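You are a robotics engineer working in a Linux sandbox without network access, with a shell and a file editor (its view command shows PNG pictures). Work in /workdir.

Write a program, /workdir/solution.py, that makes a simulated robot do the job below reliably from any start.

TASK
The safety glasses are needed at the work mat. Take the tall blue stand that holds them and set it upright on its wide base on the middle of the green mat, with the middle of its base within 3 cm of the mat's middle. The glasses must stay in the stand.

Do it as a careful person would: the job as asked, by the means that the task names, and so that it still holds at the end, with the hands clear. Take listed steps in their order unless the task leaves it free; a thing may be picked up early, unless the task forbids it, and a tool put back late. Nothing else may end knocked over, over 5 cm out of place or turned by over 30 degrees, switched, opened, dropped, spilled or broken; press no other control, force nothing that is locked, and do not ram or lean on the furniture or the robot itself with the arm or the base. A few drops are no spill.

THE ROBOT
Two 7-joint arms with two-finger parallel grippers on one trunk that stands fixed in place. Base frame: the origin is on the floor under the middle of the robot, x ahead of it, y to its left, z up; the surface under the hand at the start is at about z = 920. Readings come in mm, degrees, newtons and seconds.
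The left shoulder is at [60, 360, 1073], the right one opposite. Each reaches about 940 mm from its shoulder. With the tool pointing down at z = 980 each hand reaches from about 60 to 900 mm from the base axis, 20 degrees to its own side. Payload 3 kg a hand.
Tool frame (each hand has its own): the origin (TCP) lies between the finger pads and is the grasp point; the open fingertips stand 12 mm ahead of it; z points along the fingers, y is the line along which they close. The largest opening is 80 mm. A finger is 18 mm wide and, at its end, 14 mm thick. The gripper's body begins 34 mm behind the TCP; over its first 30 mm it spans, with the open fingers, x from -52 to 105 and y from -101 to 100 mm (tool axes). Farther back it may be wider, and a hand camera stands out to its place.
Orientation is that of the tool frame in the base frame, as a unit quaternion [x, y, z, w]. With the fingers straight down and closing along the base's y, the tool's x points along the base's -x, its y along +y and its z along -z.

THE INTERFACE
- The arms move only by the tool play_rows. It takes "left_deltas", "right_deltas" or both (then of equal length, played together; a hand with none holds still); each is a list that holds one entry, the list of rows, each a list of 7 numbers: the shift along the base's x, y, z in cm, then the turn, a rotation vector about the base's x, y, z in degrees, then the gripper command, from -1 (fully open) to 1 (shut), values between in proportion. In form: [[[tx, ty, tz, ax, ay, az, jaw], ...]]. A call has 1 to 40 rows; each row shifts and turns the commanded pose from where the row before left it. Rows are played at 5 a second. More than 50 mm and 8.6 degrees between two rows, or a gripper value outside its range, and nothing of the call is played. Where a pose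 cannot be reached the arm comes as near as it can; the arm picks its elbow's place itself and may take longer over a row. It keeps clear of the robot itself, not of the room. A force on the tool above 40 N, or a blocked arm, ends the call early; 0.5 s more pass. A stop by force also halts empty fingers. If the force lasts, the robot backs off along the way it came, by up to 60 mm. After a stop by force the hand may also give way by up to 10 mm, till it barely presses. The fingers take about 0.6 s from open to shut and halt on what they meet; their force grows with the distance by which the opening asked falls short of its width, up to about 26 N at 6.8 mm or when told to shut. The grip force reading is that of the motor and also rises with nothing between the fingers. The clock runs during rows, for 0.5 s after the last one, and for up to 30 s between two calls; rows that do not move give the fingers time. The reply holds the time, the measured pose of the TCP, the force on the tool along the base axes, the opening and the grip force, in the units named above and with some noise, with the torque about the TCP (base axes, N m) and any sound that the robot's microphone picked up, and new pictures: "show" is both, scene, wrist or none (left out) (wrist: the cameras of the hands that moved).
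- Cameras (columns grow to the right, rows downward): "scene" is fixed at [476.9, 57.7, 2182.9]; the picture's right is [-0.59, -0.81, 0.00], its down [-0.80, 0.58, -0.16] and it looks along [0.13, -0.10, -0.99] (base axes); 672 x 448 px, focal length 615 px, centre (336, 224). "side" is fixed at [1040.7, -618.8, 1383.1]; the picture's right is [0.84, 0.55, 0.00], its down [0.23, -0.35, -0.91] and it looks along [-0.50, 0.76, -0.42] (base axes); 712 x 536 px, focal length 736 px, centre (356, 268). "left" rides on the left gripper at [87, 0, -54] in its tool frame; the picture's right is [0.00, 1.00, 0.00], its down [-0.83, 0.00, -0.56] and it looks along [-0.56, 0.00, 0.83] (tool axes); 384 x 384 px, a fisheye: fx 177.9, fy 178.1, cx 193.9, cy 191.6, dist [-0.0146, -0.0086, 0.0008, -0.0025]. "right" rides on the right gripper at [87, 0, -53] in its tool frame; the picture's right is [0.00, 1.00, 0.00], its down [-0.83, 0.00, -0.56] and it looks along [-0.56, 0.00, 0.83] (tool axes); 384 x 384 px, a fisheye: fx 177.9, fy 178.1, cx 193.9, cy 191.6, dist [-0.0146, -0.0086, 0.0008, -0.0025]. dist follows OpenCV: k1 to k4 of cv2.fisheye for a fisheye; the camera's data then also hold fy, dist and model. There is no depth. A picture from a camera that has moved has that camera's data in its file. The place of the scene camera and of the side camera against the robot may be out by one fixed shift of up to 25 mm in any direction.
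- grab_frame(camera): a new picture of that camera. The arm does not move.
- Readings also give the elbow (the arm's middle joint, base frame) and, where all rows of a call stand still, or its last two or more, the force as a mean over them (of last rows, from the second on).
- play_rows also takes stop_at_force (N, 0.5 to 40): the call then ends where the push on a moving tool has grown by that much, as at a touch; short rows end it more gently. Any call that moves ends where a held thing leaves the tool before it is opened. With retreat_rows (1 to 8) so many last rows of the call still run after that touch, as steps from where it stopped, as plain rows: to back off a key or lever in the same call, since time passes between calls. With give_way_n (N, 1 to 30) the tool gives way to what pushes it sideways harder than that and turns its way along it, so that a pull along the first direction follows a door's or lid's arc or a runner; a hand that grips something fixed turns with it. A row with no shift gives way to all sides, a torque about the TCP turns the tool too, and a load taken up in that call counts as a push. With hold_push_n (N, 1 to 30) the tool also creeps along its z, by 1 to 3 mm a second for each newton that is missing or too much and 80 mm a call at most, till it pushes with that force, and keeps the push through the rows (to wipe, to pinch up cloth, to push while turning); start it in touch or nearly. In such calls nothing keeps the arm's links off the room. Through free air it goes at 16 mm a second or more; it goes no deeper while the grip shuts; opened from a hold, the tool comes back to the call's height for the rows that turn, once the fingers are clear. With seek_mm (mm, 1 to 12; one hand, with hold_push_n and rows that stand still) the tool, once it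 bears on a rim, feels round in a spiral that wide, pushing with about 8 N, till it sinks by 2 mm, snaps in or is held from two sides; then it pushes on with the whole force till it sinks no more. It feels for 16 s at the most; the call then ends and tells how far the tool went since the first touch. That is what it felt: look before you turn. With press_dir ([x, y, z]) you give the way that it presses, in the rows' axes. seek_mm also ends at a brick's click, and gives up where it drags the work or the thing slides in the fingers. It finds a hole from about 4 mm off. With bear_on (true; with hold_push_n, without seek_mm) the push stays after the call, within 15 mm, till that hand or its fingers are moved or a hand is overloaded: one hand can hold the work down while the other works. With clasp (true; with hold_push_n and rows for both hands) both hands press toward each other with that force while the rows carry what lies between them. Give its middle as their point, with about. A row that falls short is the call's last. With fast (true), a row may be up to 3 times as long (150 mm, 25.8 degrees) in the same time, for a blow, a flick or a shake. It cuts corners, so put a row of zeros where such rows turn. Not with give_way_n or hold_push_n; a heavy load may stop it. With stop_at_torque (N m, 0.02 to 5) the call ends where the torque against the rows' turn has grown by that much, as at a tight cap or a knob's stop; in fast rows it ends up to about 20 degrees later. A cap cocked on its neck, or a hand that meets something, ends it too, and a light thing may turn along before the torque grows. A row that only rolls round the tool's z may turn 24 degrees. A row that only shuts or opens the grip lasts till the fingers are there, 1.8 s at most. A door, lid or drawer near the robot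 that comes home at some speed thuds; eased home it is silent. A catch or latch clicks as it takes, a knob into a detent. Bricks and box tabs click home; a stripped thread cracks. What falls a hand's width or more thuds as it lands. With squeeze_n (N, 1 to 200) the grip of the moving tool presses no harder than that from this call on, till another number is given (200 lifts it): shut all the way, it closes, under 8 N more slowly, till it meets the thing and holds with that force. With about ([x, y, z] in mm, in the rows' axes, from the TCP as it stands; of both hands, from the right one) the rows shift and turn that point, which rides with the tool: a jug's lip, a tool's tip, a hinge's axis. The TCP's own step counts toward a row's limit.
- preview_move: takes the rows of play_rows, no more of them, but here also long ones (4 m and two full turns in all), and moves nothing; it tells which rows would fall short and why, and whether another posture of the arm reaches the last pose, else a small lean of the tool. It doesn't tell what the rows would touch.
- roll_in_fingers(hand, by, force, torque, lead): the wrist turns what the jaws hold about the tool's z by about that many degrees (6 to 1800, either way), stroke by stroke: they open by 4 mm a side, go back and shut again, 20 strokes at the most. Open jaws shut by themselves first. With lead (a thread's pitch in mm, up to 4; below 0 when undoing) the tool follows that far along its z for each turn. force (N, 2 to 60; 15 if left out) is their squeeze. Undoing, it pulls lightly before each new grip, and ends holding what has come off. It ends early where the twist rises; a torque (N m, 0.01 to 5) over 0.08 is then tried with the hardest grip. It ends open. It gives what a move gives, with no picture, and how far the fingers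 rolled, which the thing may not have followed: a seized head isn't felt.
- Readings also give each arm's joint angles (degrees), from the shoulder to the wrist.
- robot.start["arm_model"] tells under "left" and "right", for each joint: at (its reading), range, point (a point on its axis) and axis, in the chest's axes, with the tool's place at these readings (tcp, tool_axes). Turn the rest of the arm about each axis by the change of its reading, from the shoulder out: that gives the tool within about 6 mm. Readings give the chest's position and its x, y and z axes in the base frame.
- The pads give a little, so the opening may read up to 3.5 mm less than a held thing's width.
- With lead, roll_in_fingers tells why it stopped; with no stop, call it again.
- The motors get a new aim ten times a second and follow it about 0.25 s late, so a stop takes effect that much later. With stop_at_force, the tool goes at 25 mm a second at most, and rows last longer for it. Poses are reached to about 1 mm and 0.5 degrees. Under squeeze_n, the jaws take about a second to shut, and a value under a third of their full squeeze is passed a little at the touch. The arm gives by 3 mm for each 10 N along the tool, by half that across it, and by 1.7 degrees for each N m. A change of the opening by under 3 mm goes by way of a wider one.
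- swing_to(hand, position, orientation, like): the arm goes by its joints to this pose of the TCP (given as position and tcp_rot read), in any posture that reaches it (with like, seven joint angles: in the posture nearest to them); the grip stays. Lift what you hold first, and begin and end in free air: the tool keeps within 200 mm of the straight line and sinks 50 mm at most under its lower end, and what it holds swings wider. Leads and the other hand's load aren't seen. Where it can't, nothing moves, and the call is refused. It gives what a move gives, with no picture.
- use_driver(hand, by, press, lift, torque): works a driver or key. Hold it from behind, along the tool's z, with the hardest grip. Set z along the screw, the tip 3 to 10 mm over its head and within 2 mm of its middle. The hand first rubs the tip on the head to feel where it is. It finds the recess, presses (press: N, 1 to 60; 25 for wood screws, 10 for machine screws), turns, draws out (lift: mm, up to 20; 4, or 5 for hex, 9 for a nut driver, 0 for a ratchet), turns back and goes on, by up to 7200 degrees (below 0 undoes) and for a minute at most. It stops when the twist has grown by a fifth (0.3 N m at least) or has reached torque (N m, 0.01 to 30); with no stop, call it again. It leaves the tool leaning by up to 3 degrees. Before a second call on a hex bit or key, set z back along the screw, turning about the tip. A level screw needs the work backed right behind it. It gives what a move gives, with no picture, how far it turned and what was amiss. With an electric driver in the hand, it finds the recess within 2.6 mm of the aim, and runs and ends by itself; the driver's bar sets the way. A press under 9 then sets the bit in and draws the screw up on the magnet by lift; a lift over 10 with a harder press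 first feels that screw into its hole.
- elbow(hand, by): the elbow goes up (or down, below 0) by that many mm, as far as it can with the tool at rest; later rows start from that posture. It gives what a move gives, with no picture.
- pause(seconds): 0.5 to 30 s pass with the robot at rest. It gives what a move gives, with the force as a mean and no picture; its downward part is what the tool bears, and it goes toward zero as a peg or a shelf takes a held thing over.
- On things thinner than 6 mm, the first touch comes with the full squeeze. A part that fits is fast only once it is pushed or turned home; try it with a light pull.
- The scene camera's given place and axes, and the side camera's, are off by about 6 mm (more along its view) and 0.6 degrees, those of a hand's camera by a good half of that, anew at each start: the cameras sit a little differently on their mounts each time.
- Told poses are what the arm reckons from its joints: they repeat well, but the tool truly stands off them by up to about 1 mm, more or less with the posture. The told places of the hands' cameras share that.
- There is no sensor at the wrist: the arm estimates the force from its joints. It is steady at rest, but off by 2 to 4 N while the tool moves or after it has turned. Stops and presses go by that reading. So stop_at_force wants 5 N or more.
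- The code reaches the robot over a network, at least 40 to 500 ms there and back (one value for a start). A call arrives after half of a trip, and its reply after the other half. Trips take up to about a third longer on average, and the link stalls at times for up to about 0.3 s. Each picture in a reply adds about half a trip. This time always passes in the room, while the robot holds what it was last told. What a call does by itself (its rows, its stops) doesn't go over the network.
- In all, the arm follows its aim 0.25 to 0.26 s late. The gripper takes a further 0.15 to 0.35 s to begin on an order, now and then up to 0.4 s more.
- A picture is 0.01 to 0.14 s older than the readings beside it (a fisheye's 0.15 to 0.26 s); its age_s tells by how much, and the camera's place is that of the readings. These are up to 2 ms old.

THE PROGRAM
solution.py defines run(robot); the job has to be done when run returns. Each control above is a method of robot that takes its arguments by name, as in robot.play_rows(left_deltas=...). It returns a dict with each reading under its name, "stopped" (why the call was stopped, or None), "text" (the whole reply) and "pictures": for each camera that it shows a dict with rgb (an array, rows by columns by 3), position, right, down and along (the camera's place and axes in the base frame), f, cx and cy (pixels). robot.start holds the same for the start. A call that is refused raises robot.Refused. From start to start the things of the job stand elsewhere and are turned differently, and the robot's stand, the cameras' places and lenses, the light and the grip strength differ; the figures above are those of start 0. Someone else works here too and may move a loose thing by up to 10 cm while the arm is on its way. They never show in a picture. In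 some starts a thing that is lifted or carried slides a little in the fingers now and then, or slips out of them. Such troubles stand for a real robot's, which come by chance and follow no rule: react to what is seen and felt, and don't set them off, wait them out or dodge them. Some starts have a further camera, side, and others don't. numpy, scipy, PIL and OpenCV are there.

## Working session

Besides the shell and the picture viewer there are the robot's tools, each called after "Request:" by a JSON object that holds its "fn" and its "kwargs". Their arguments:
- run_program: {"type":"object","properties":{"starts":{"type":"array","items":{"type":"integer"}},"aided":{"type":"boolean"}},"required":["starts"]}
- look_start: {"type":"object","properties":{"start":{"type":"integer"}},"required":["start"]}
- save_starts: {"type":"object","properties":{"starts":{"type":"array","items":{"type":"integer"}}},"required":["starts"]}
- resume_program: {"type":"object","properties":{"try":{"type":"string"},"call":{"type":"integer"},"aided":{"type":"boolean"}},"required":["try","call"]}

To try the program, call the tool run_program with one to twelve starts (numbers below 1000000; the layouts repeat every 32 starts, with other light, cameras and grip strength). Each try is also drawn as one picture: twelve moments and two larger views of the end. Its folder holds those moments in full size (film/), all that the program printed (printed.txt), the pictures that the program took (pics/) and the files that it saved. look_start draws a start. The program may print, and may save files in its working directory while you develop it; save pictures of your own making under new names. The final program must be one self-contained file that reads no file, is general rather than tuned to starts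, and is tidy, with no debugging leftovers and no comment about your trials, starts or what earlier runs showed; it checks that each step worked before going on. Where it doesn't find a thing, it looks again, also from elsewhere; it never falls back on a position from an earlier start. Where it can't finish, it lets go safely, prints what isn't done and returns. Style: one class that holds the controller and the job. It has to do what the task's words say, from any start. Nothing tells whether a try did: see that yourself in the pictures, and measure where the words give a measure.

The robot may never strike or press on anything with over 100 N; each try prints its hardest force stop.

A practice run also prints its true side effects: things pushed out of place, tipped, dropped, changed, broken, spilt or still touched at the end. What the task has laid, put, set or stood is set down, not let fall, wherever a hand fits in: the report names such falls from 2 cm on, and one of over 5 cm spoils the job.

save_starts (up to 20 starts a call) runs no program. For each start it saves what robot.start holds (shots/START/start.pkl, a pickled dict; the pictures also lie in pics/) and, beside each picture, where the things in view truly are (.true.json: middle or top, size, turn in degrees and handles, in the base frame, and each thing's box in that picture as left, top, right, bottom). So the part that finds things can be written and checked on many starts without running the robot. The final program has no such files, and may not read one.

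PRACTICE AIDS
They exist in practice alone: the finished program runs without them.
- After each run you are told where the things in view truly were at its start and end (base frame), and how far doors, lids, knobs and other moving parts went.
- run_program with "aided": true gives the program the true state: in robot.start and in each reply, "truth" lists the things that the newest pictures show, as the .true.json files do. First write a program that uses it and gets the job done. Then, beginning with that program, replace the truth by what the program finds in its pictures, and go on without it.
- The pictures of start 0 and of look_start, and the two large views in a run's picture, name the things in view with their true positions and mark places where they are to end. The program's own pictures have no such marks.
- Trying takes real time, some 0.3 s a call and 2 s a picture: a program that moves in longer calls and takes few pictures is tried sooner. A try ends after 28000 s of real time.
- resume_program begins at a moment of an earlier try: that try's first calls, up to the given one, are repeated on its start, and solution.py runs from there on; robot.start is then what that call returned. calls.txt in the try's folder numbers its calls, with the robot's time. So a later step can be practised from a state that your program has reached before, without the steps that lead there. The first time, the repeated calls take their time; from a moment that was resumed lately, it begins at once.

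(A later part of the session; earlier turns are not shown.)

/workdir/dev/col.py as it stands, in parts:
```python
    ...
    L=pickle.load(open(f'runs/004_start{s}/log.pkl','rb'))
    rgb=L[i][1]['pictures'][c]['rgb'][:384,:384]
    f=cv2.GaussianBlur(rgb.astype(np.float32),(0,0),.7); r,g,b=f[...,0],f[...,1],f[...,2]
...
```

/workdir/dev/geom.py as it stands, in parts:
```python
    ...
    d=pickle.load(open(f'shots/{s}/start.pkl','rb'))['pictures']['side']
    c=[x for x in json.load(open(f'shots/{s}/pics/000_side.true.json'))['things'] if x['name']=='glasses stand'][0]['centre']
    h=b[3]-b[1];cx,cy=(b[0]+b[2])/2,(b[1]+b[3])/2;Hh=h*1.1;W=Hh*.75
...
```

View /workdir/pics/a.png

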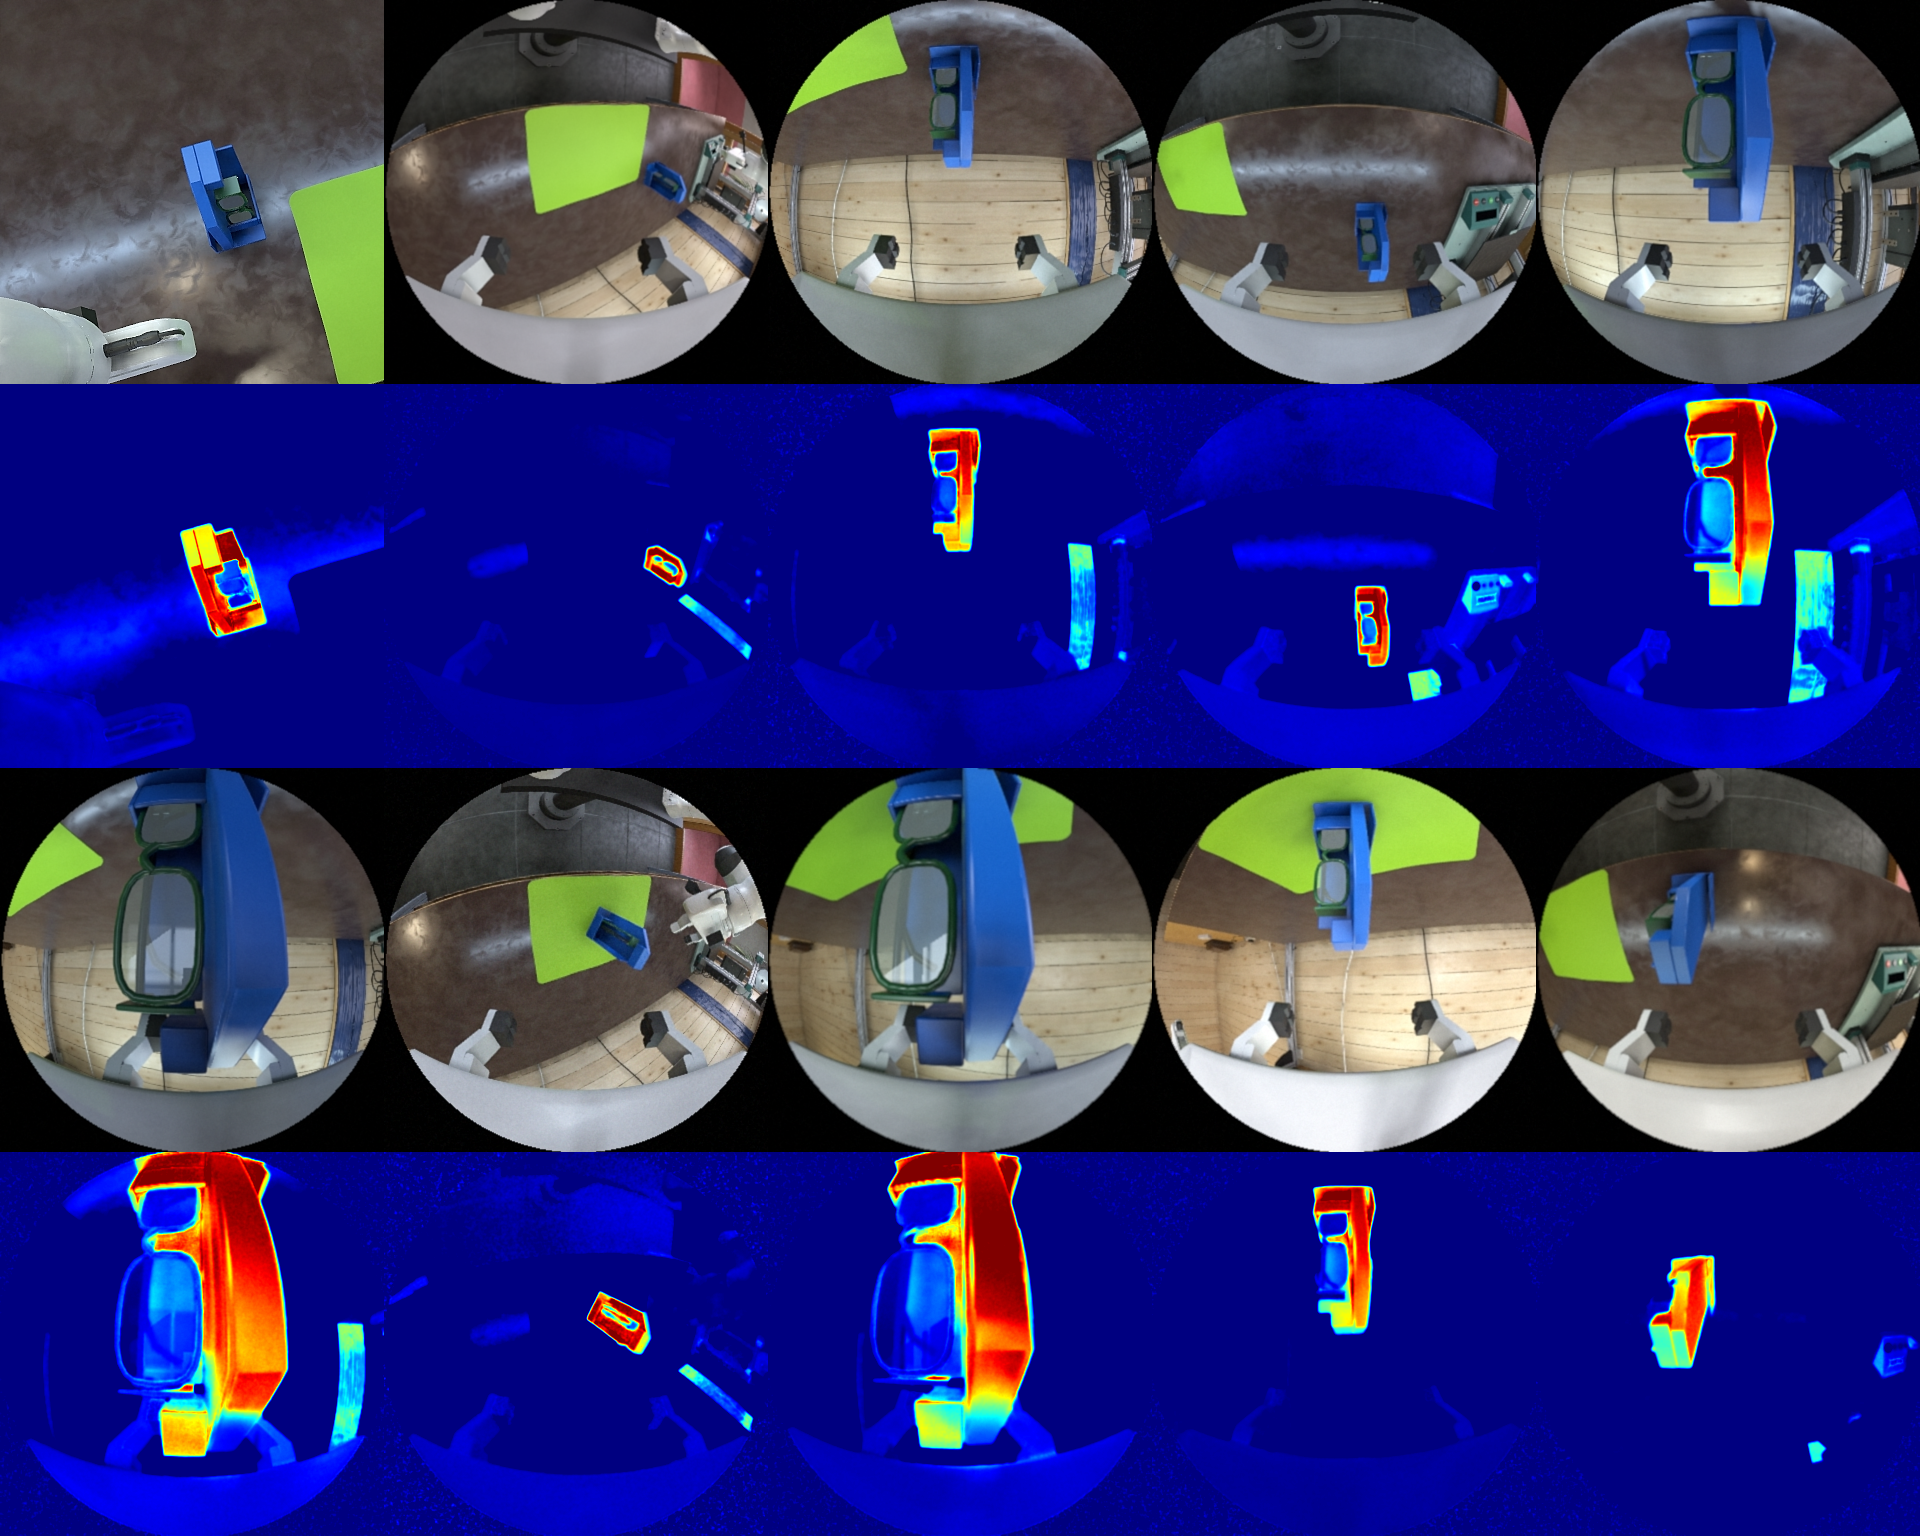

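```bash
cd /workdir; cat > dev/per.py <<'E'
import cv2, numpy as np
from scipy.ndimage import map_coordinates
from scipy.optimize import least_squares
from scipy.spatial import ConvexHull
from scipy.spatial.transform import Rotation as R

def rect(x0,x1,z0,z1): return [(x0,z0),(x1,z0),(x1,z1),(x0,z1)]
D=dict(U=47.5,V=38,vb=26,vf=12,uc=-2.5,zc=135,ub=-7.5,vk=-12,zb=156,zl=49,zs=149,up=-25,zp=32,vp=-37,tl=3,zbase=4)
def build(g):
    g=type('g',(),g);U,V=g.U,g.V
    parts=[(rect(-U,U,0,g.zbase),-V,V),(rect(-U,U,0,g.zl),V-g.tl,V),
     ([(-U,0),(U,0),(U,180),(g.uc,180),(-U,g.zc)],g.vf,g.vb),(rect(g.ub,U,g.zb,180),g.vk,g.vf+2),
     (rect(U-3,U,0,g.zs),g.vp,g.vf+2),(rect(g.up,U,0,g.zp),g.vp,g.vf+2)]
    gl=(rect(-21,10,30,149),-34,10)
    pts=[];pl=[]
    for k,(pr,y0,y1) in enumerate(parts+[gl]):
        a=np.array([(x,y0,z) for x,z in pr],float);b=a+[0,y1-y0,0]
        pl.append(np.unique(ConvexHull(np.vstack([a,b])).equations.round(6),axis=0))
        if k==len(parts):break
        for p,q in [*zip(a,b),*zip(a,np.roll(a,1,0)),*zip(b,np.roll(b,1,0))]:
            n=NS.setdefault(len(pts),max(1,int(np.linalg.norm(q-p)/4)))
            pts.append(p+(q-p)*((np.arange(n)+.5)/n)[:,None])
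    return np.vstack(pts),pl
NS={}
PTS,PL=build(D)
def project(v,p):
    q=(p-v['position'])@np.array([v['right'],v['down'],v['along']]).T
    r=np.hypot(q[:,0],q[:,1])+1e-9
    th=np.arctan2(r,q[:,2])
    if v.get('model')=='fisheye':
        t=np.minimum(th,1.3); s=t*np.polyval([*v['dist'][::-1],1],t*t)
    else: s=np.tan(np.minimum(th,1.3))
    return q[:,:2]*(s/r)[:,None]*[v['f'],v.get('fy',v['f'])]+[v['cx']-.5,v['cy']-.5]
def inside(v,px):
    h,w=v['rgb'].shape[:2]
    ok=(px>3).all(1)&(px<[w-4,h-4]).all(1)
    if v.get('model')=='fisheye': ok&=np.hypot(px[:,0]-v['cx'],px[:,1]-v['cy'])<w/2-6
    return ok
def sdf(v):
    f=cv2.GaussianBlur(v['rgb'].astype(np.float32),(0,0),.7); r,b=f[...,0],f[...,2]
    bl=(b-r)/(b+r+20)
    n,lab=cv2.connectedComponents((bl>.22).astype(np.uint8))
    keep=np.bincount(lab[bl>.5],minlength=n)>15; keep[0]=False
    m=keep[lab].astype(np.uint8)
    d=np.where(m,.5-cv2.distanceTransform(m,cv2.DIST_L2,5),cv2.distanceTransform(1-m,cv2.DIST_L2,5)-.5)
    return cv2.GaussianBlur(np.clip(d,-200,200),(0,0),.8)
def outline(eye,pts=None,pls=None):
    pts=PTS if pts is None else pts; pls=pls or PL
    d=pts-eye; free=np.ones(len(pts),bool)
    for pl in pls:
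        a=d@pl[:,:3].T; b=-(pl[:,:3]@eye+pl[:,3]+.3)
        t=b/np.where(np.abs(a)<1e-9,1e-9,a)
        free&=np.where(a<0,t,0).max(1)>np.where(a>=0,t,np.inf).min(1)
    return free
def pose(x):
    return x[:3],R.from_euler('ZYX',x[3:6],degrees=True)
def fit(views,x0,sig,scales=(12,4,1.5)):
    x0=np.array(x0,float);x=x0.copy();sig=np.array(sig,float)
    for sc in scales:
        p,r=pose(x); sel=[]
        for v in views:
            q=PTS[outline(r.inv().apply(v['position']-p))]
            sel.append(q[inside(v,project(v,p+r.apply(q)))])
        def dist(x):
            p,r=pose(x)
            return np.concatenate([map_coordinates(v['sdf'],project(v,p+r.apply(q)).T[::-1],order=1,mode='nearest') for v,q in zip(views,sel)])
        def res(e):
            d=dist(x0+e)/sc
            return np.r_[.5*np.sign(d)*np.sqrt(np.log1p(d*d)),e/sig]
        def jac(e):
            r0=res(e); return np.array([(res(e+h)-r0)/.1 for h in np.eye(6)*.1]).T
        x=x0+least_squares(res,x-x0,jac,max_nfev=15,method='lm').x
    d=dist(x)
    return x,np.mean(np.abs(d)<2) if len(d) else 0,sel
E
cat > dev/t1.py <<'E'
import sys,glob,pickle,time; sys.path.insert(0,'dev')
from per import *
np.set_printoptions(precision=1,suppress=True,linewidth=200)
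t=[]
for f in sorted(glob.glob('runs/004_*/log.pkl')):
    L=pickle.load(open(f,'rb')); out=[]
    for i in (0,2,3,4,5,6,12,-2):
        tag,c=L[i]; v=c['pictures']['left']; v['sdf']=sdf(v).astype(float)
        st=[x for x in c['truth'] if x['name']=='glasses stand'][0]
        tr=np.r_[st['centre'],st['yaw']+90,0,0]; tr[2]-=90
        x,q,sel=fit([v],tr+[4,-4,0,3,0,0],[50,50,5,30,.1,.1] if i not in(6,12) else [20,20,20,5,10,5])
        out.append(f'{(x-tr)[:4 if i not in (6,12) else 6]}{q:.2f}')
        if 'start9' in f or 'start2' in f:
            im=cv2.resize(v['rgb'][...,::-1],None,fx=2,fy=2); p,r=pose(x)
            for u in project(v,p+r.apply(sel[0])): cv2.circle(im,tuple(int(k) for k in u*2+1),1,(0,0,255),-1)
            if i in (2,4,6,12): t.append(im[:660,180:620])
    print(f[9:16],' '.join(out).replace('  ',' '))
cv2.imwrite('pics/a.png',np.vstack([np.hstack(t[:4]),np.hstack(t[4:])]))
E
time python3 dev/t1.py
```

```text
start1/ [ 0.2 0.2 -0.9 2.4]1.00 [-1.4 -0.3 -1.1 0.6]0.88 [-0.2 -0.7 -2.1 0.5]0.93 [-2.1 -0.5 -1.  1.6]0.87 [ 0.5 -0.9 1.6 0.1]0.65 [-3.6 -0.7 1.  1.5 1.5 0.2]0.76 [-1.2 -1.8 1.6 0.7 0.6 -0.4]0.79 [ 0.6 -3. -2.4 0.1]0.97
start11 [-7.2 -2.8 0.9 0.1]0.90 [-1.2 -0.3 -3.8 -0.2]0.90 [-2.3 -2. -3.5 -0. ]0.97 [-2.3 -1. -3.6 1. ]0.85 [ 3.2 -3.1 -2.3 -4. ]0.68 [-4.3 0.1 -2.3 -0.1 2.3 0.8]0.81 [-2.5 -0.6 -2.2 -0.1 1.5 0.2]0.79 [-0.6 -2.3 -3.9 -0.2]0.99
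start12 [-2.2 3.  1.4 0. ]0.96 [-1.2 0.6 -0.8 0.6]0.93 [ 0.6 2.7 -1.6 -0. ]0.97 [-1.4 3.1 0.3 1.8]0.80 [-0.4 2.6 1.1 0.5]0.68 [-1.3 2.5 0.9 -0.2 0.5 -0. ]0.75 [-1.  3.1 1.4 0.7 0.6 0.1]0.77 [ 3.7 0.8 -1.9 -0.1]0.98
start14 [-2.3 5.4 -7.  1.4]0.95 [ 9.7 3.6 -5.5 1.3]0.90 [ 8.9 1.9 -6.2 1. ]0.99 [ 7.9 2.4 -4.4 1.8]0.95 [12.1 1.4 -2.6 -1.1]0.66 [ 6.4 1.3 -1.6 0.4 2.1 0.1]0.85 [ 8.6 0.2 -2.  1.  1.1 0.7]0.80 [10.1 -3.8 -5.1 0.5]0.97
start2/ [-0.8 9.1 -3.5 0. ]0.87 [ 5.2 2.6 -4.  1.2]0.94 [ 6.2 4.8 -5.6 1.5]0.93 [ 5.5 4.8 -4.4 1.8]0.91 [ 7.9 5.1 -3.3 0.9]0.61 [ 4.8 3.5 -2.4 -0.  1.9 -0.3]0.81 [ 6.1 3.8 -2.2 0.2 1.5 0.2]0.78 [ 9.2 -0.7 -5.5 0.9]0.98
start3/ [-6.6 1.1 8.7 0.7]1.00 [-10.  0.9  0.7  0.1]0.99 [-8.7 1.6 0.1 0.4]0.95 [-9.3 1.8 0.3 1.3]0.93 [-6.6 1.2 0.8 -1.7]0.65 [-9.8 1.6 1.4 -0.4 1.4 -0. ]0.75 [-8.6 3.6 0.8 -0.6 0.7 0. ]0.77 [-5.  2.9 -0.2 0.4]1.00
start5/ [ 1.2 -1.1 -3.2 -0.5]0.95 [ 9.7 -3.9 -2. -0.2]0.92 [ 9.2 -3.3 -2.1 0.5]0.87 [ 8.9 -2.9 -2.8 0.7]0.97 [10.9 -4.1 -2.1 -1.1]0.73 [ 8.3 -4.3 -1. -1.5 1.2 0.1]0.73 [ 9. -6. -1.5 -0.9 0.5 0.2]0.69 [ 7. -9.1 -2.9 -0.1]0.89
start6/ [-2.9 2.1 0.4 2.6]0.93 [-2.2 1. -1.7 0.7]0.89 [-0.7 0.8 -2.9 0.6]0.97 [-0.4 1.8 -2.7 1.7]0.83 [ 1.8 1. -0.6 -1. ]0.62 [-1.7 0.3 -1.  0.1 1.2 0.2]0.77 [-0.4 0. -0.9 0.2 0.7 0. ]0.79 [ 1.9 0.1 -3.7 -0.2]0.99
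start7/ [-5.4 -0.5 4.3 -0.6]0.93 [-5.9 -2. -2.3 0.4]0.90 [-5.7 -1.8 -2.9 0.3]0.97 [-5.4 -2.3 -1.8 0.9]0.98 [-2.9 -3. -1.7 -1.4]0.75 [-4.3 -3.1 -1. -1.3 1.  0.2]0.80 [-4. -3.1 -1.3 -1.2 0.4 -0.1]0.73 [-4.2 -0.5 -2.7 0.3]0.92
start9/ [-1.  2.8 4.8 0.6]1.00 [-1.7 4.5 2.1 -0. ]0.97 [-1.2 4.3 1.8 -0. ]0.97 [-1.5 4.3 1.1 0.1]0.88 [ 0.4 3.9 2.2 -2. ]0.65 [-2.3 4.7 2.2 -0.7 1.  0.2]0.68 [ 0.1 4.  1.7 -0.9 0.4 0.4]0.77 [ 3.2 2.7 1. -0.5]0.97
real	0m5.600s
user	0m5.040s
sys	0m0.299s
```

View /workdir/pics/a.png

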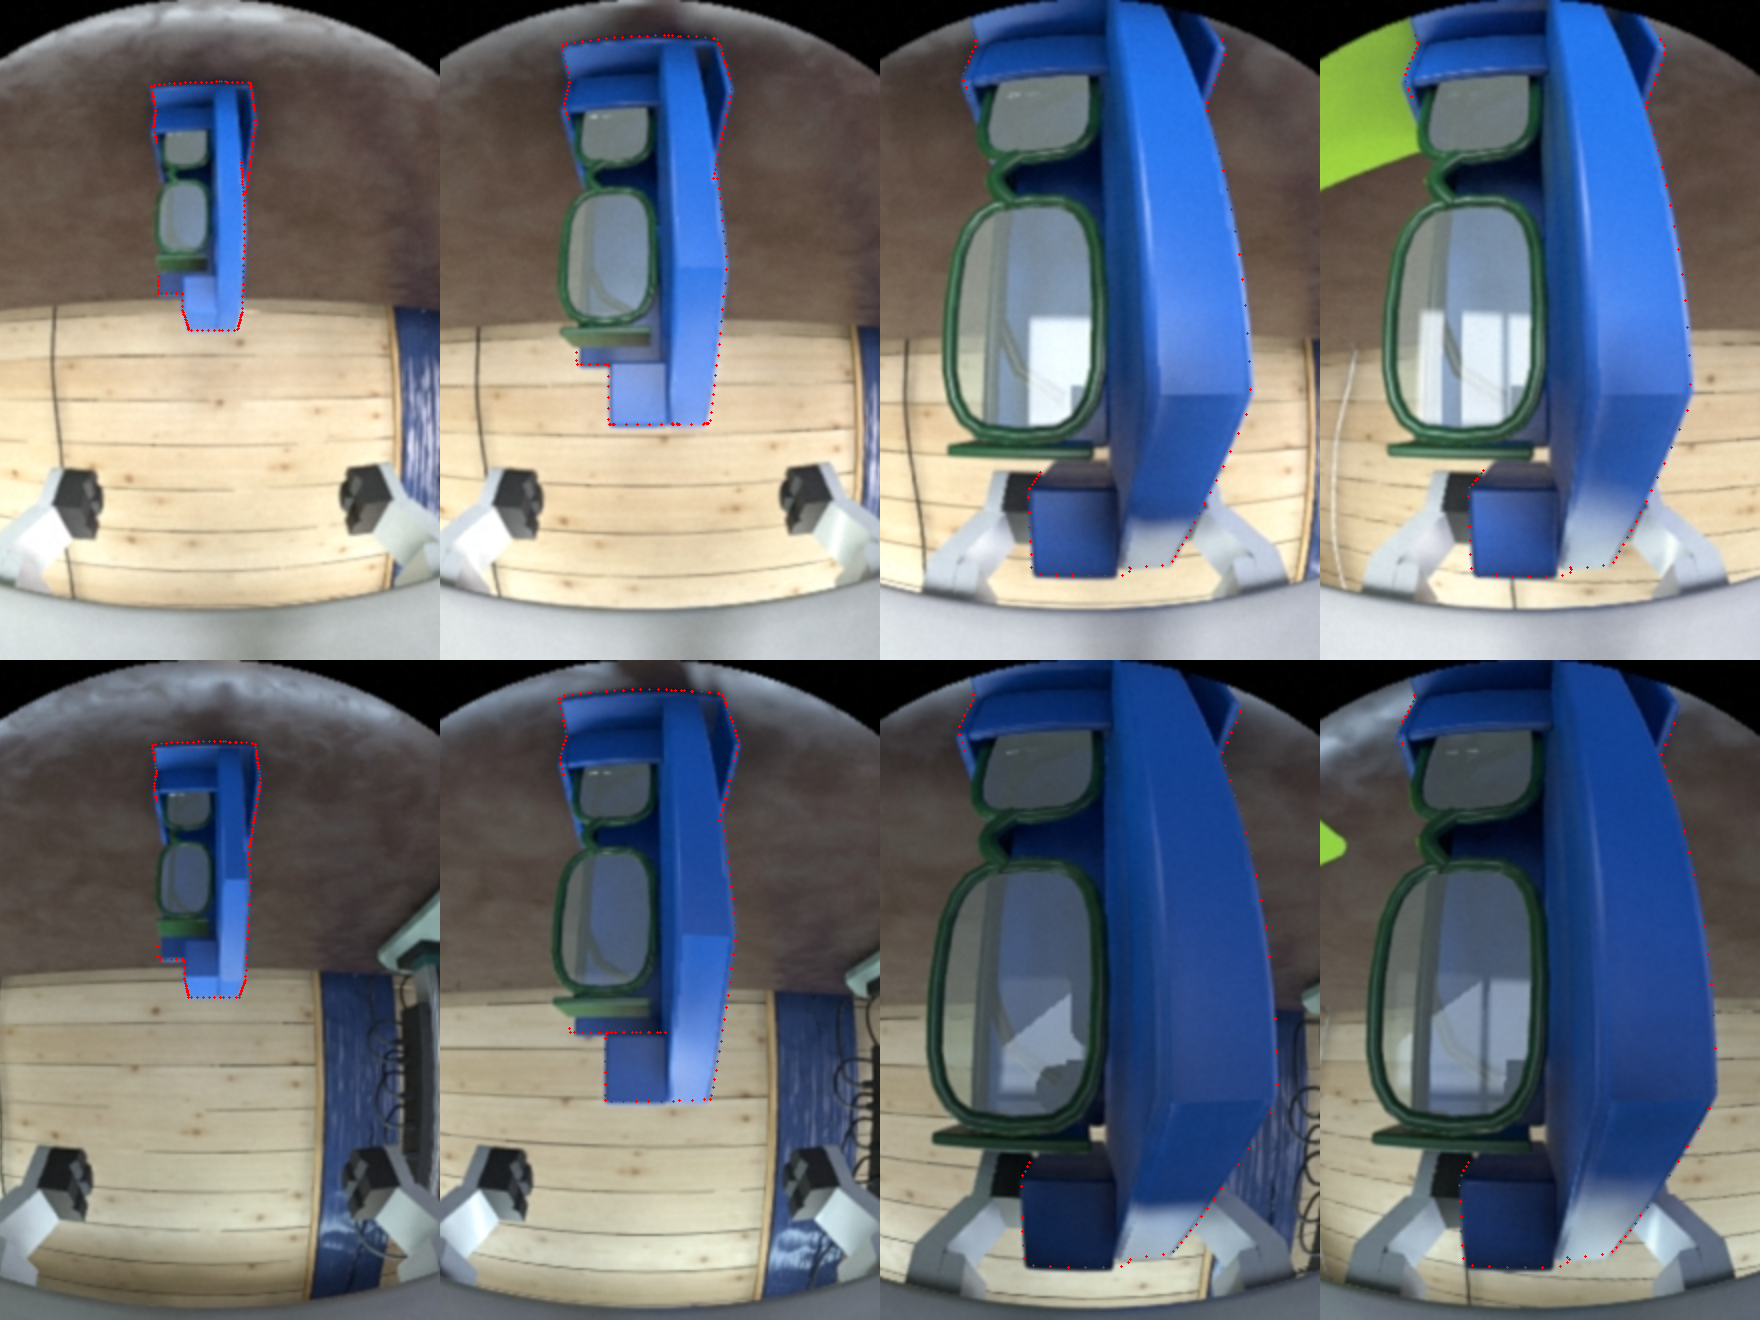

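```bash
cd /workdir; cat > dev/t2.py <<'E'
import sys,glob,pickle,time; sys.path.insert(0,'dev')
from per import *
import per
from scipy.sparse import lil_matrix
np.set_printoptions(precision=1,suppress=True,linewidth=200)
V=[]
fs=sorted(glob.glob('runs/004_*/log.pkl'))
for k,f in enumerate(fs):
    L=pickle.load(open(f,'rb'))
    for i,cam in ((0,'left'),(2,'left'),(3,'left'),(4,'left'),(5,'left'),(-2,'left'),(-3,'left'),(-1,'right')):
        tag,c=L[i]; v=c['pictures'][cam]; v['sdf']=sdf(v).astype(float)
        st=[x for x in c['truth'] if x['name']=='glasses stand'][0]
        tr=np.r_[st['centre'],st['yaw']+90,0,0]; tr[2]-=90
        V.append((2*k+(cam=='right'),v,tr))
names=list(D); n=len(names); x=np.r_[[D[k] for k in names],np.zeros(12*len(fs))].astype(float); x00=x.copy()
def cam(v,e):
    A=np.array([v['right'],v['down'],v['along']]); B=R.from_rotvec(e[3:],degrees=True).as_matrix()@A
    return dict(v,position=v['position']+e[:3]@A,right=B[0],down=B[1],along=B[2])
for k,v,tr in V[2::8]+V[7::8]:
    xx,q,_=fit([v],tr,[50,50,20,30,.1,.1]); x[n+6*k:n+6*k+3]=np.array([v['right'],v['down'],v['along']])@(tr-xx)[:3]
for sc in (3,1.5,1):
    P,PLs=build(dict(zip(names,x))); sel=[]
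    for k,v,tr in V:
        w=cam(v,x[n+6*k:][:6]); p,r=pose(tr)
        sel.append(outline(r.inv().apply(w['position']-p),P,PLs)&inside(w,project(w,p+r.apply(P))))
    def res(x):
        P,_=build(dict(zip(names,x))); o=[]
        for (k,v,tr),s in zip(V,sel):
            p,r=pose(tr); d=map_coordinates(v['sdf'],project(cam(v,x[n+6*k:][:6]),p+r.apply(P[s])).T[::-1],order=1,mode='nearest')/sc
            o.append(.5*np.sign(d)*np.sqrt(np.log1p(d*d)))
        return np.r_[np.concatenate(o),(x-x00)[:n]/1,(x[n:].reshape(-1,6)/[3,3,7,.35,.35,.35]).ravel()]
    def jac(x):
        r0=res(x); return np.array([(res(x+h)-r0)/.05 for h in np.eye(len(x))*.05]).T
    s=least_squares(res,x,jac,method='lm',max_nfev=10); x=s.x
    print(dict(zip(names,x.round(1).tolist())),s.cost)
print(x[n:].reshape(-1,12))
E
time python3 dev/t2.py
```

```text
{'U': 46.9, 'V': 38.6, 'vb': 26.1, 'vf': 8.5, 'uc': 0.1, 'zc': 134.8, 'ub': -7.3, 'vk': -11.3, 'zb': 158.4, 'zl': 49.3, 'zs': 149.3, 'up': -25.6, 'zp': 33.3, 'vp': -36.8, 'tl': 2.3, 'zbase': 4.0} 233.156366381408
{'U': 46.7, 'V': 38.7, 'vb': 26.2, 'vf': 7.9, 'uc': 1.1, 'zc': 135.1, 'ub': -6.9, 'vk': -11.2, 'zb': 158.7, 'zl': 49.5, 'zs': 149.7, 'up': -25.4, 'zp': 34.5, 'vp': -36.7, 'tl': 0.6, 'zbase': 3.8} 549.3890353977499
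{'U': 46.7, 'V': 38.7, 'vb': 26.3, 'vf': 8.0, 'uc': 1.6, 'zc': 135.2, 'ub': -6.7, 'vk': -11.1, 'zb': 158.7, 'zl': 49.6, 'zs': 149.8, 'up': -25.3, 'zp': 35.0, 'vp': -36.6, 'tl': -0.3, 'zbase': 3.6} 879.7180384934726
[[  2.    0.4   1.2   0.2   0.3  -0.1  -0.3  -0.6  -8.3  -0.1   0.    0.1]
 [  3.    3.4   1.1   0.2   0.1   0.3  -1.9  -1.3 -12.7  -0.1   0.3   0.2]
 [ -2.2   0.2   1.1   0.2  -0.   -0.2  -0.9   1.6  -5.4   0.2   0.2   0.1]
 [ -0.2   2.7  -8.9   0.3   0.5  -0.1   2.    0.8  -9.5   0.2  -0.1   0.1]
 [ -3.4   2.9  -6.4   0.3   0.4  -0.7   1.1  -0.3 -10.    0.   -0.1   0.1]
 [ -0.8   0.7   8.9   0.1   0.1  -0.3  -1.   -2.5  -4.2  -0.2   0.2   0.2]
 [  4.4   2.7  -8.6  -0.3   0.1  -0.1   0.6   1.3  -8.3   0.2  -0.    0.1]
 [ -0.2   1.9   0.4   0.2   0.2  -0.1  -0.1  -1.2  -3.4  -0.    0.1   0.2]
 [  3.6   2.9   5.5   0.    0.3  -0.   -3.8   1.7  -6.1   0.1   0.4   0. ]
 [ -3.3  -1.1   1.7  -0.1   0.1   0.3  -1.4  -0.8  -5.1  -0.1   0.2   0.1]]
real	0m59.907s
user	0m59.317s
sys	0m0.943s
```

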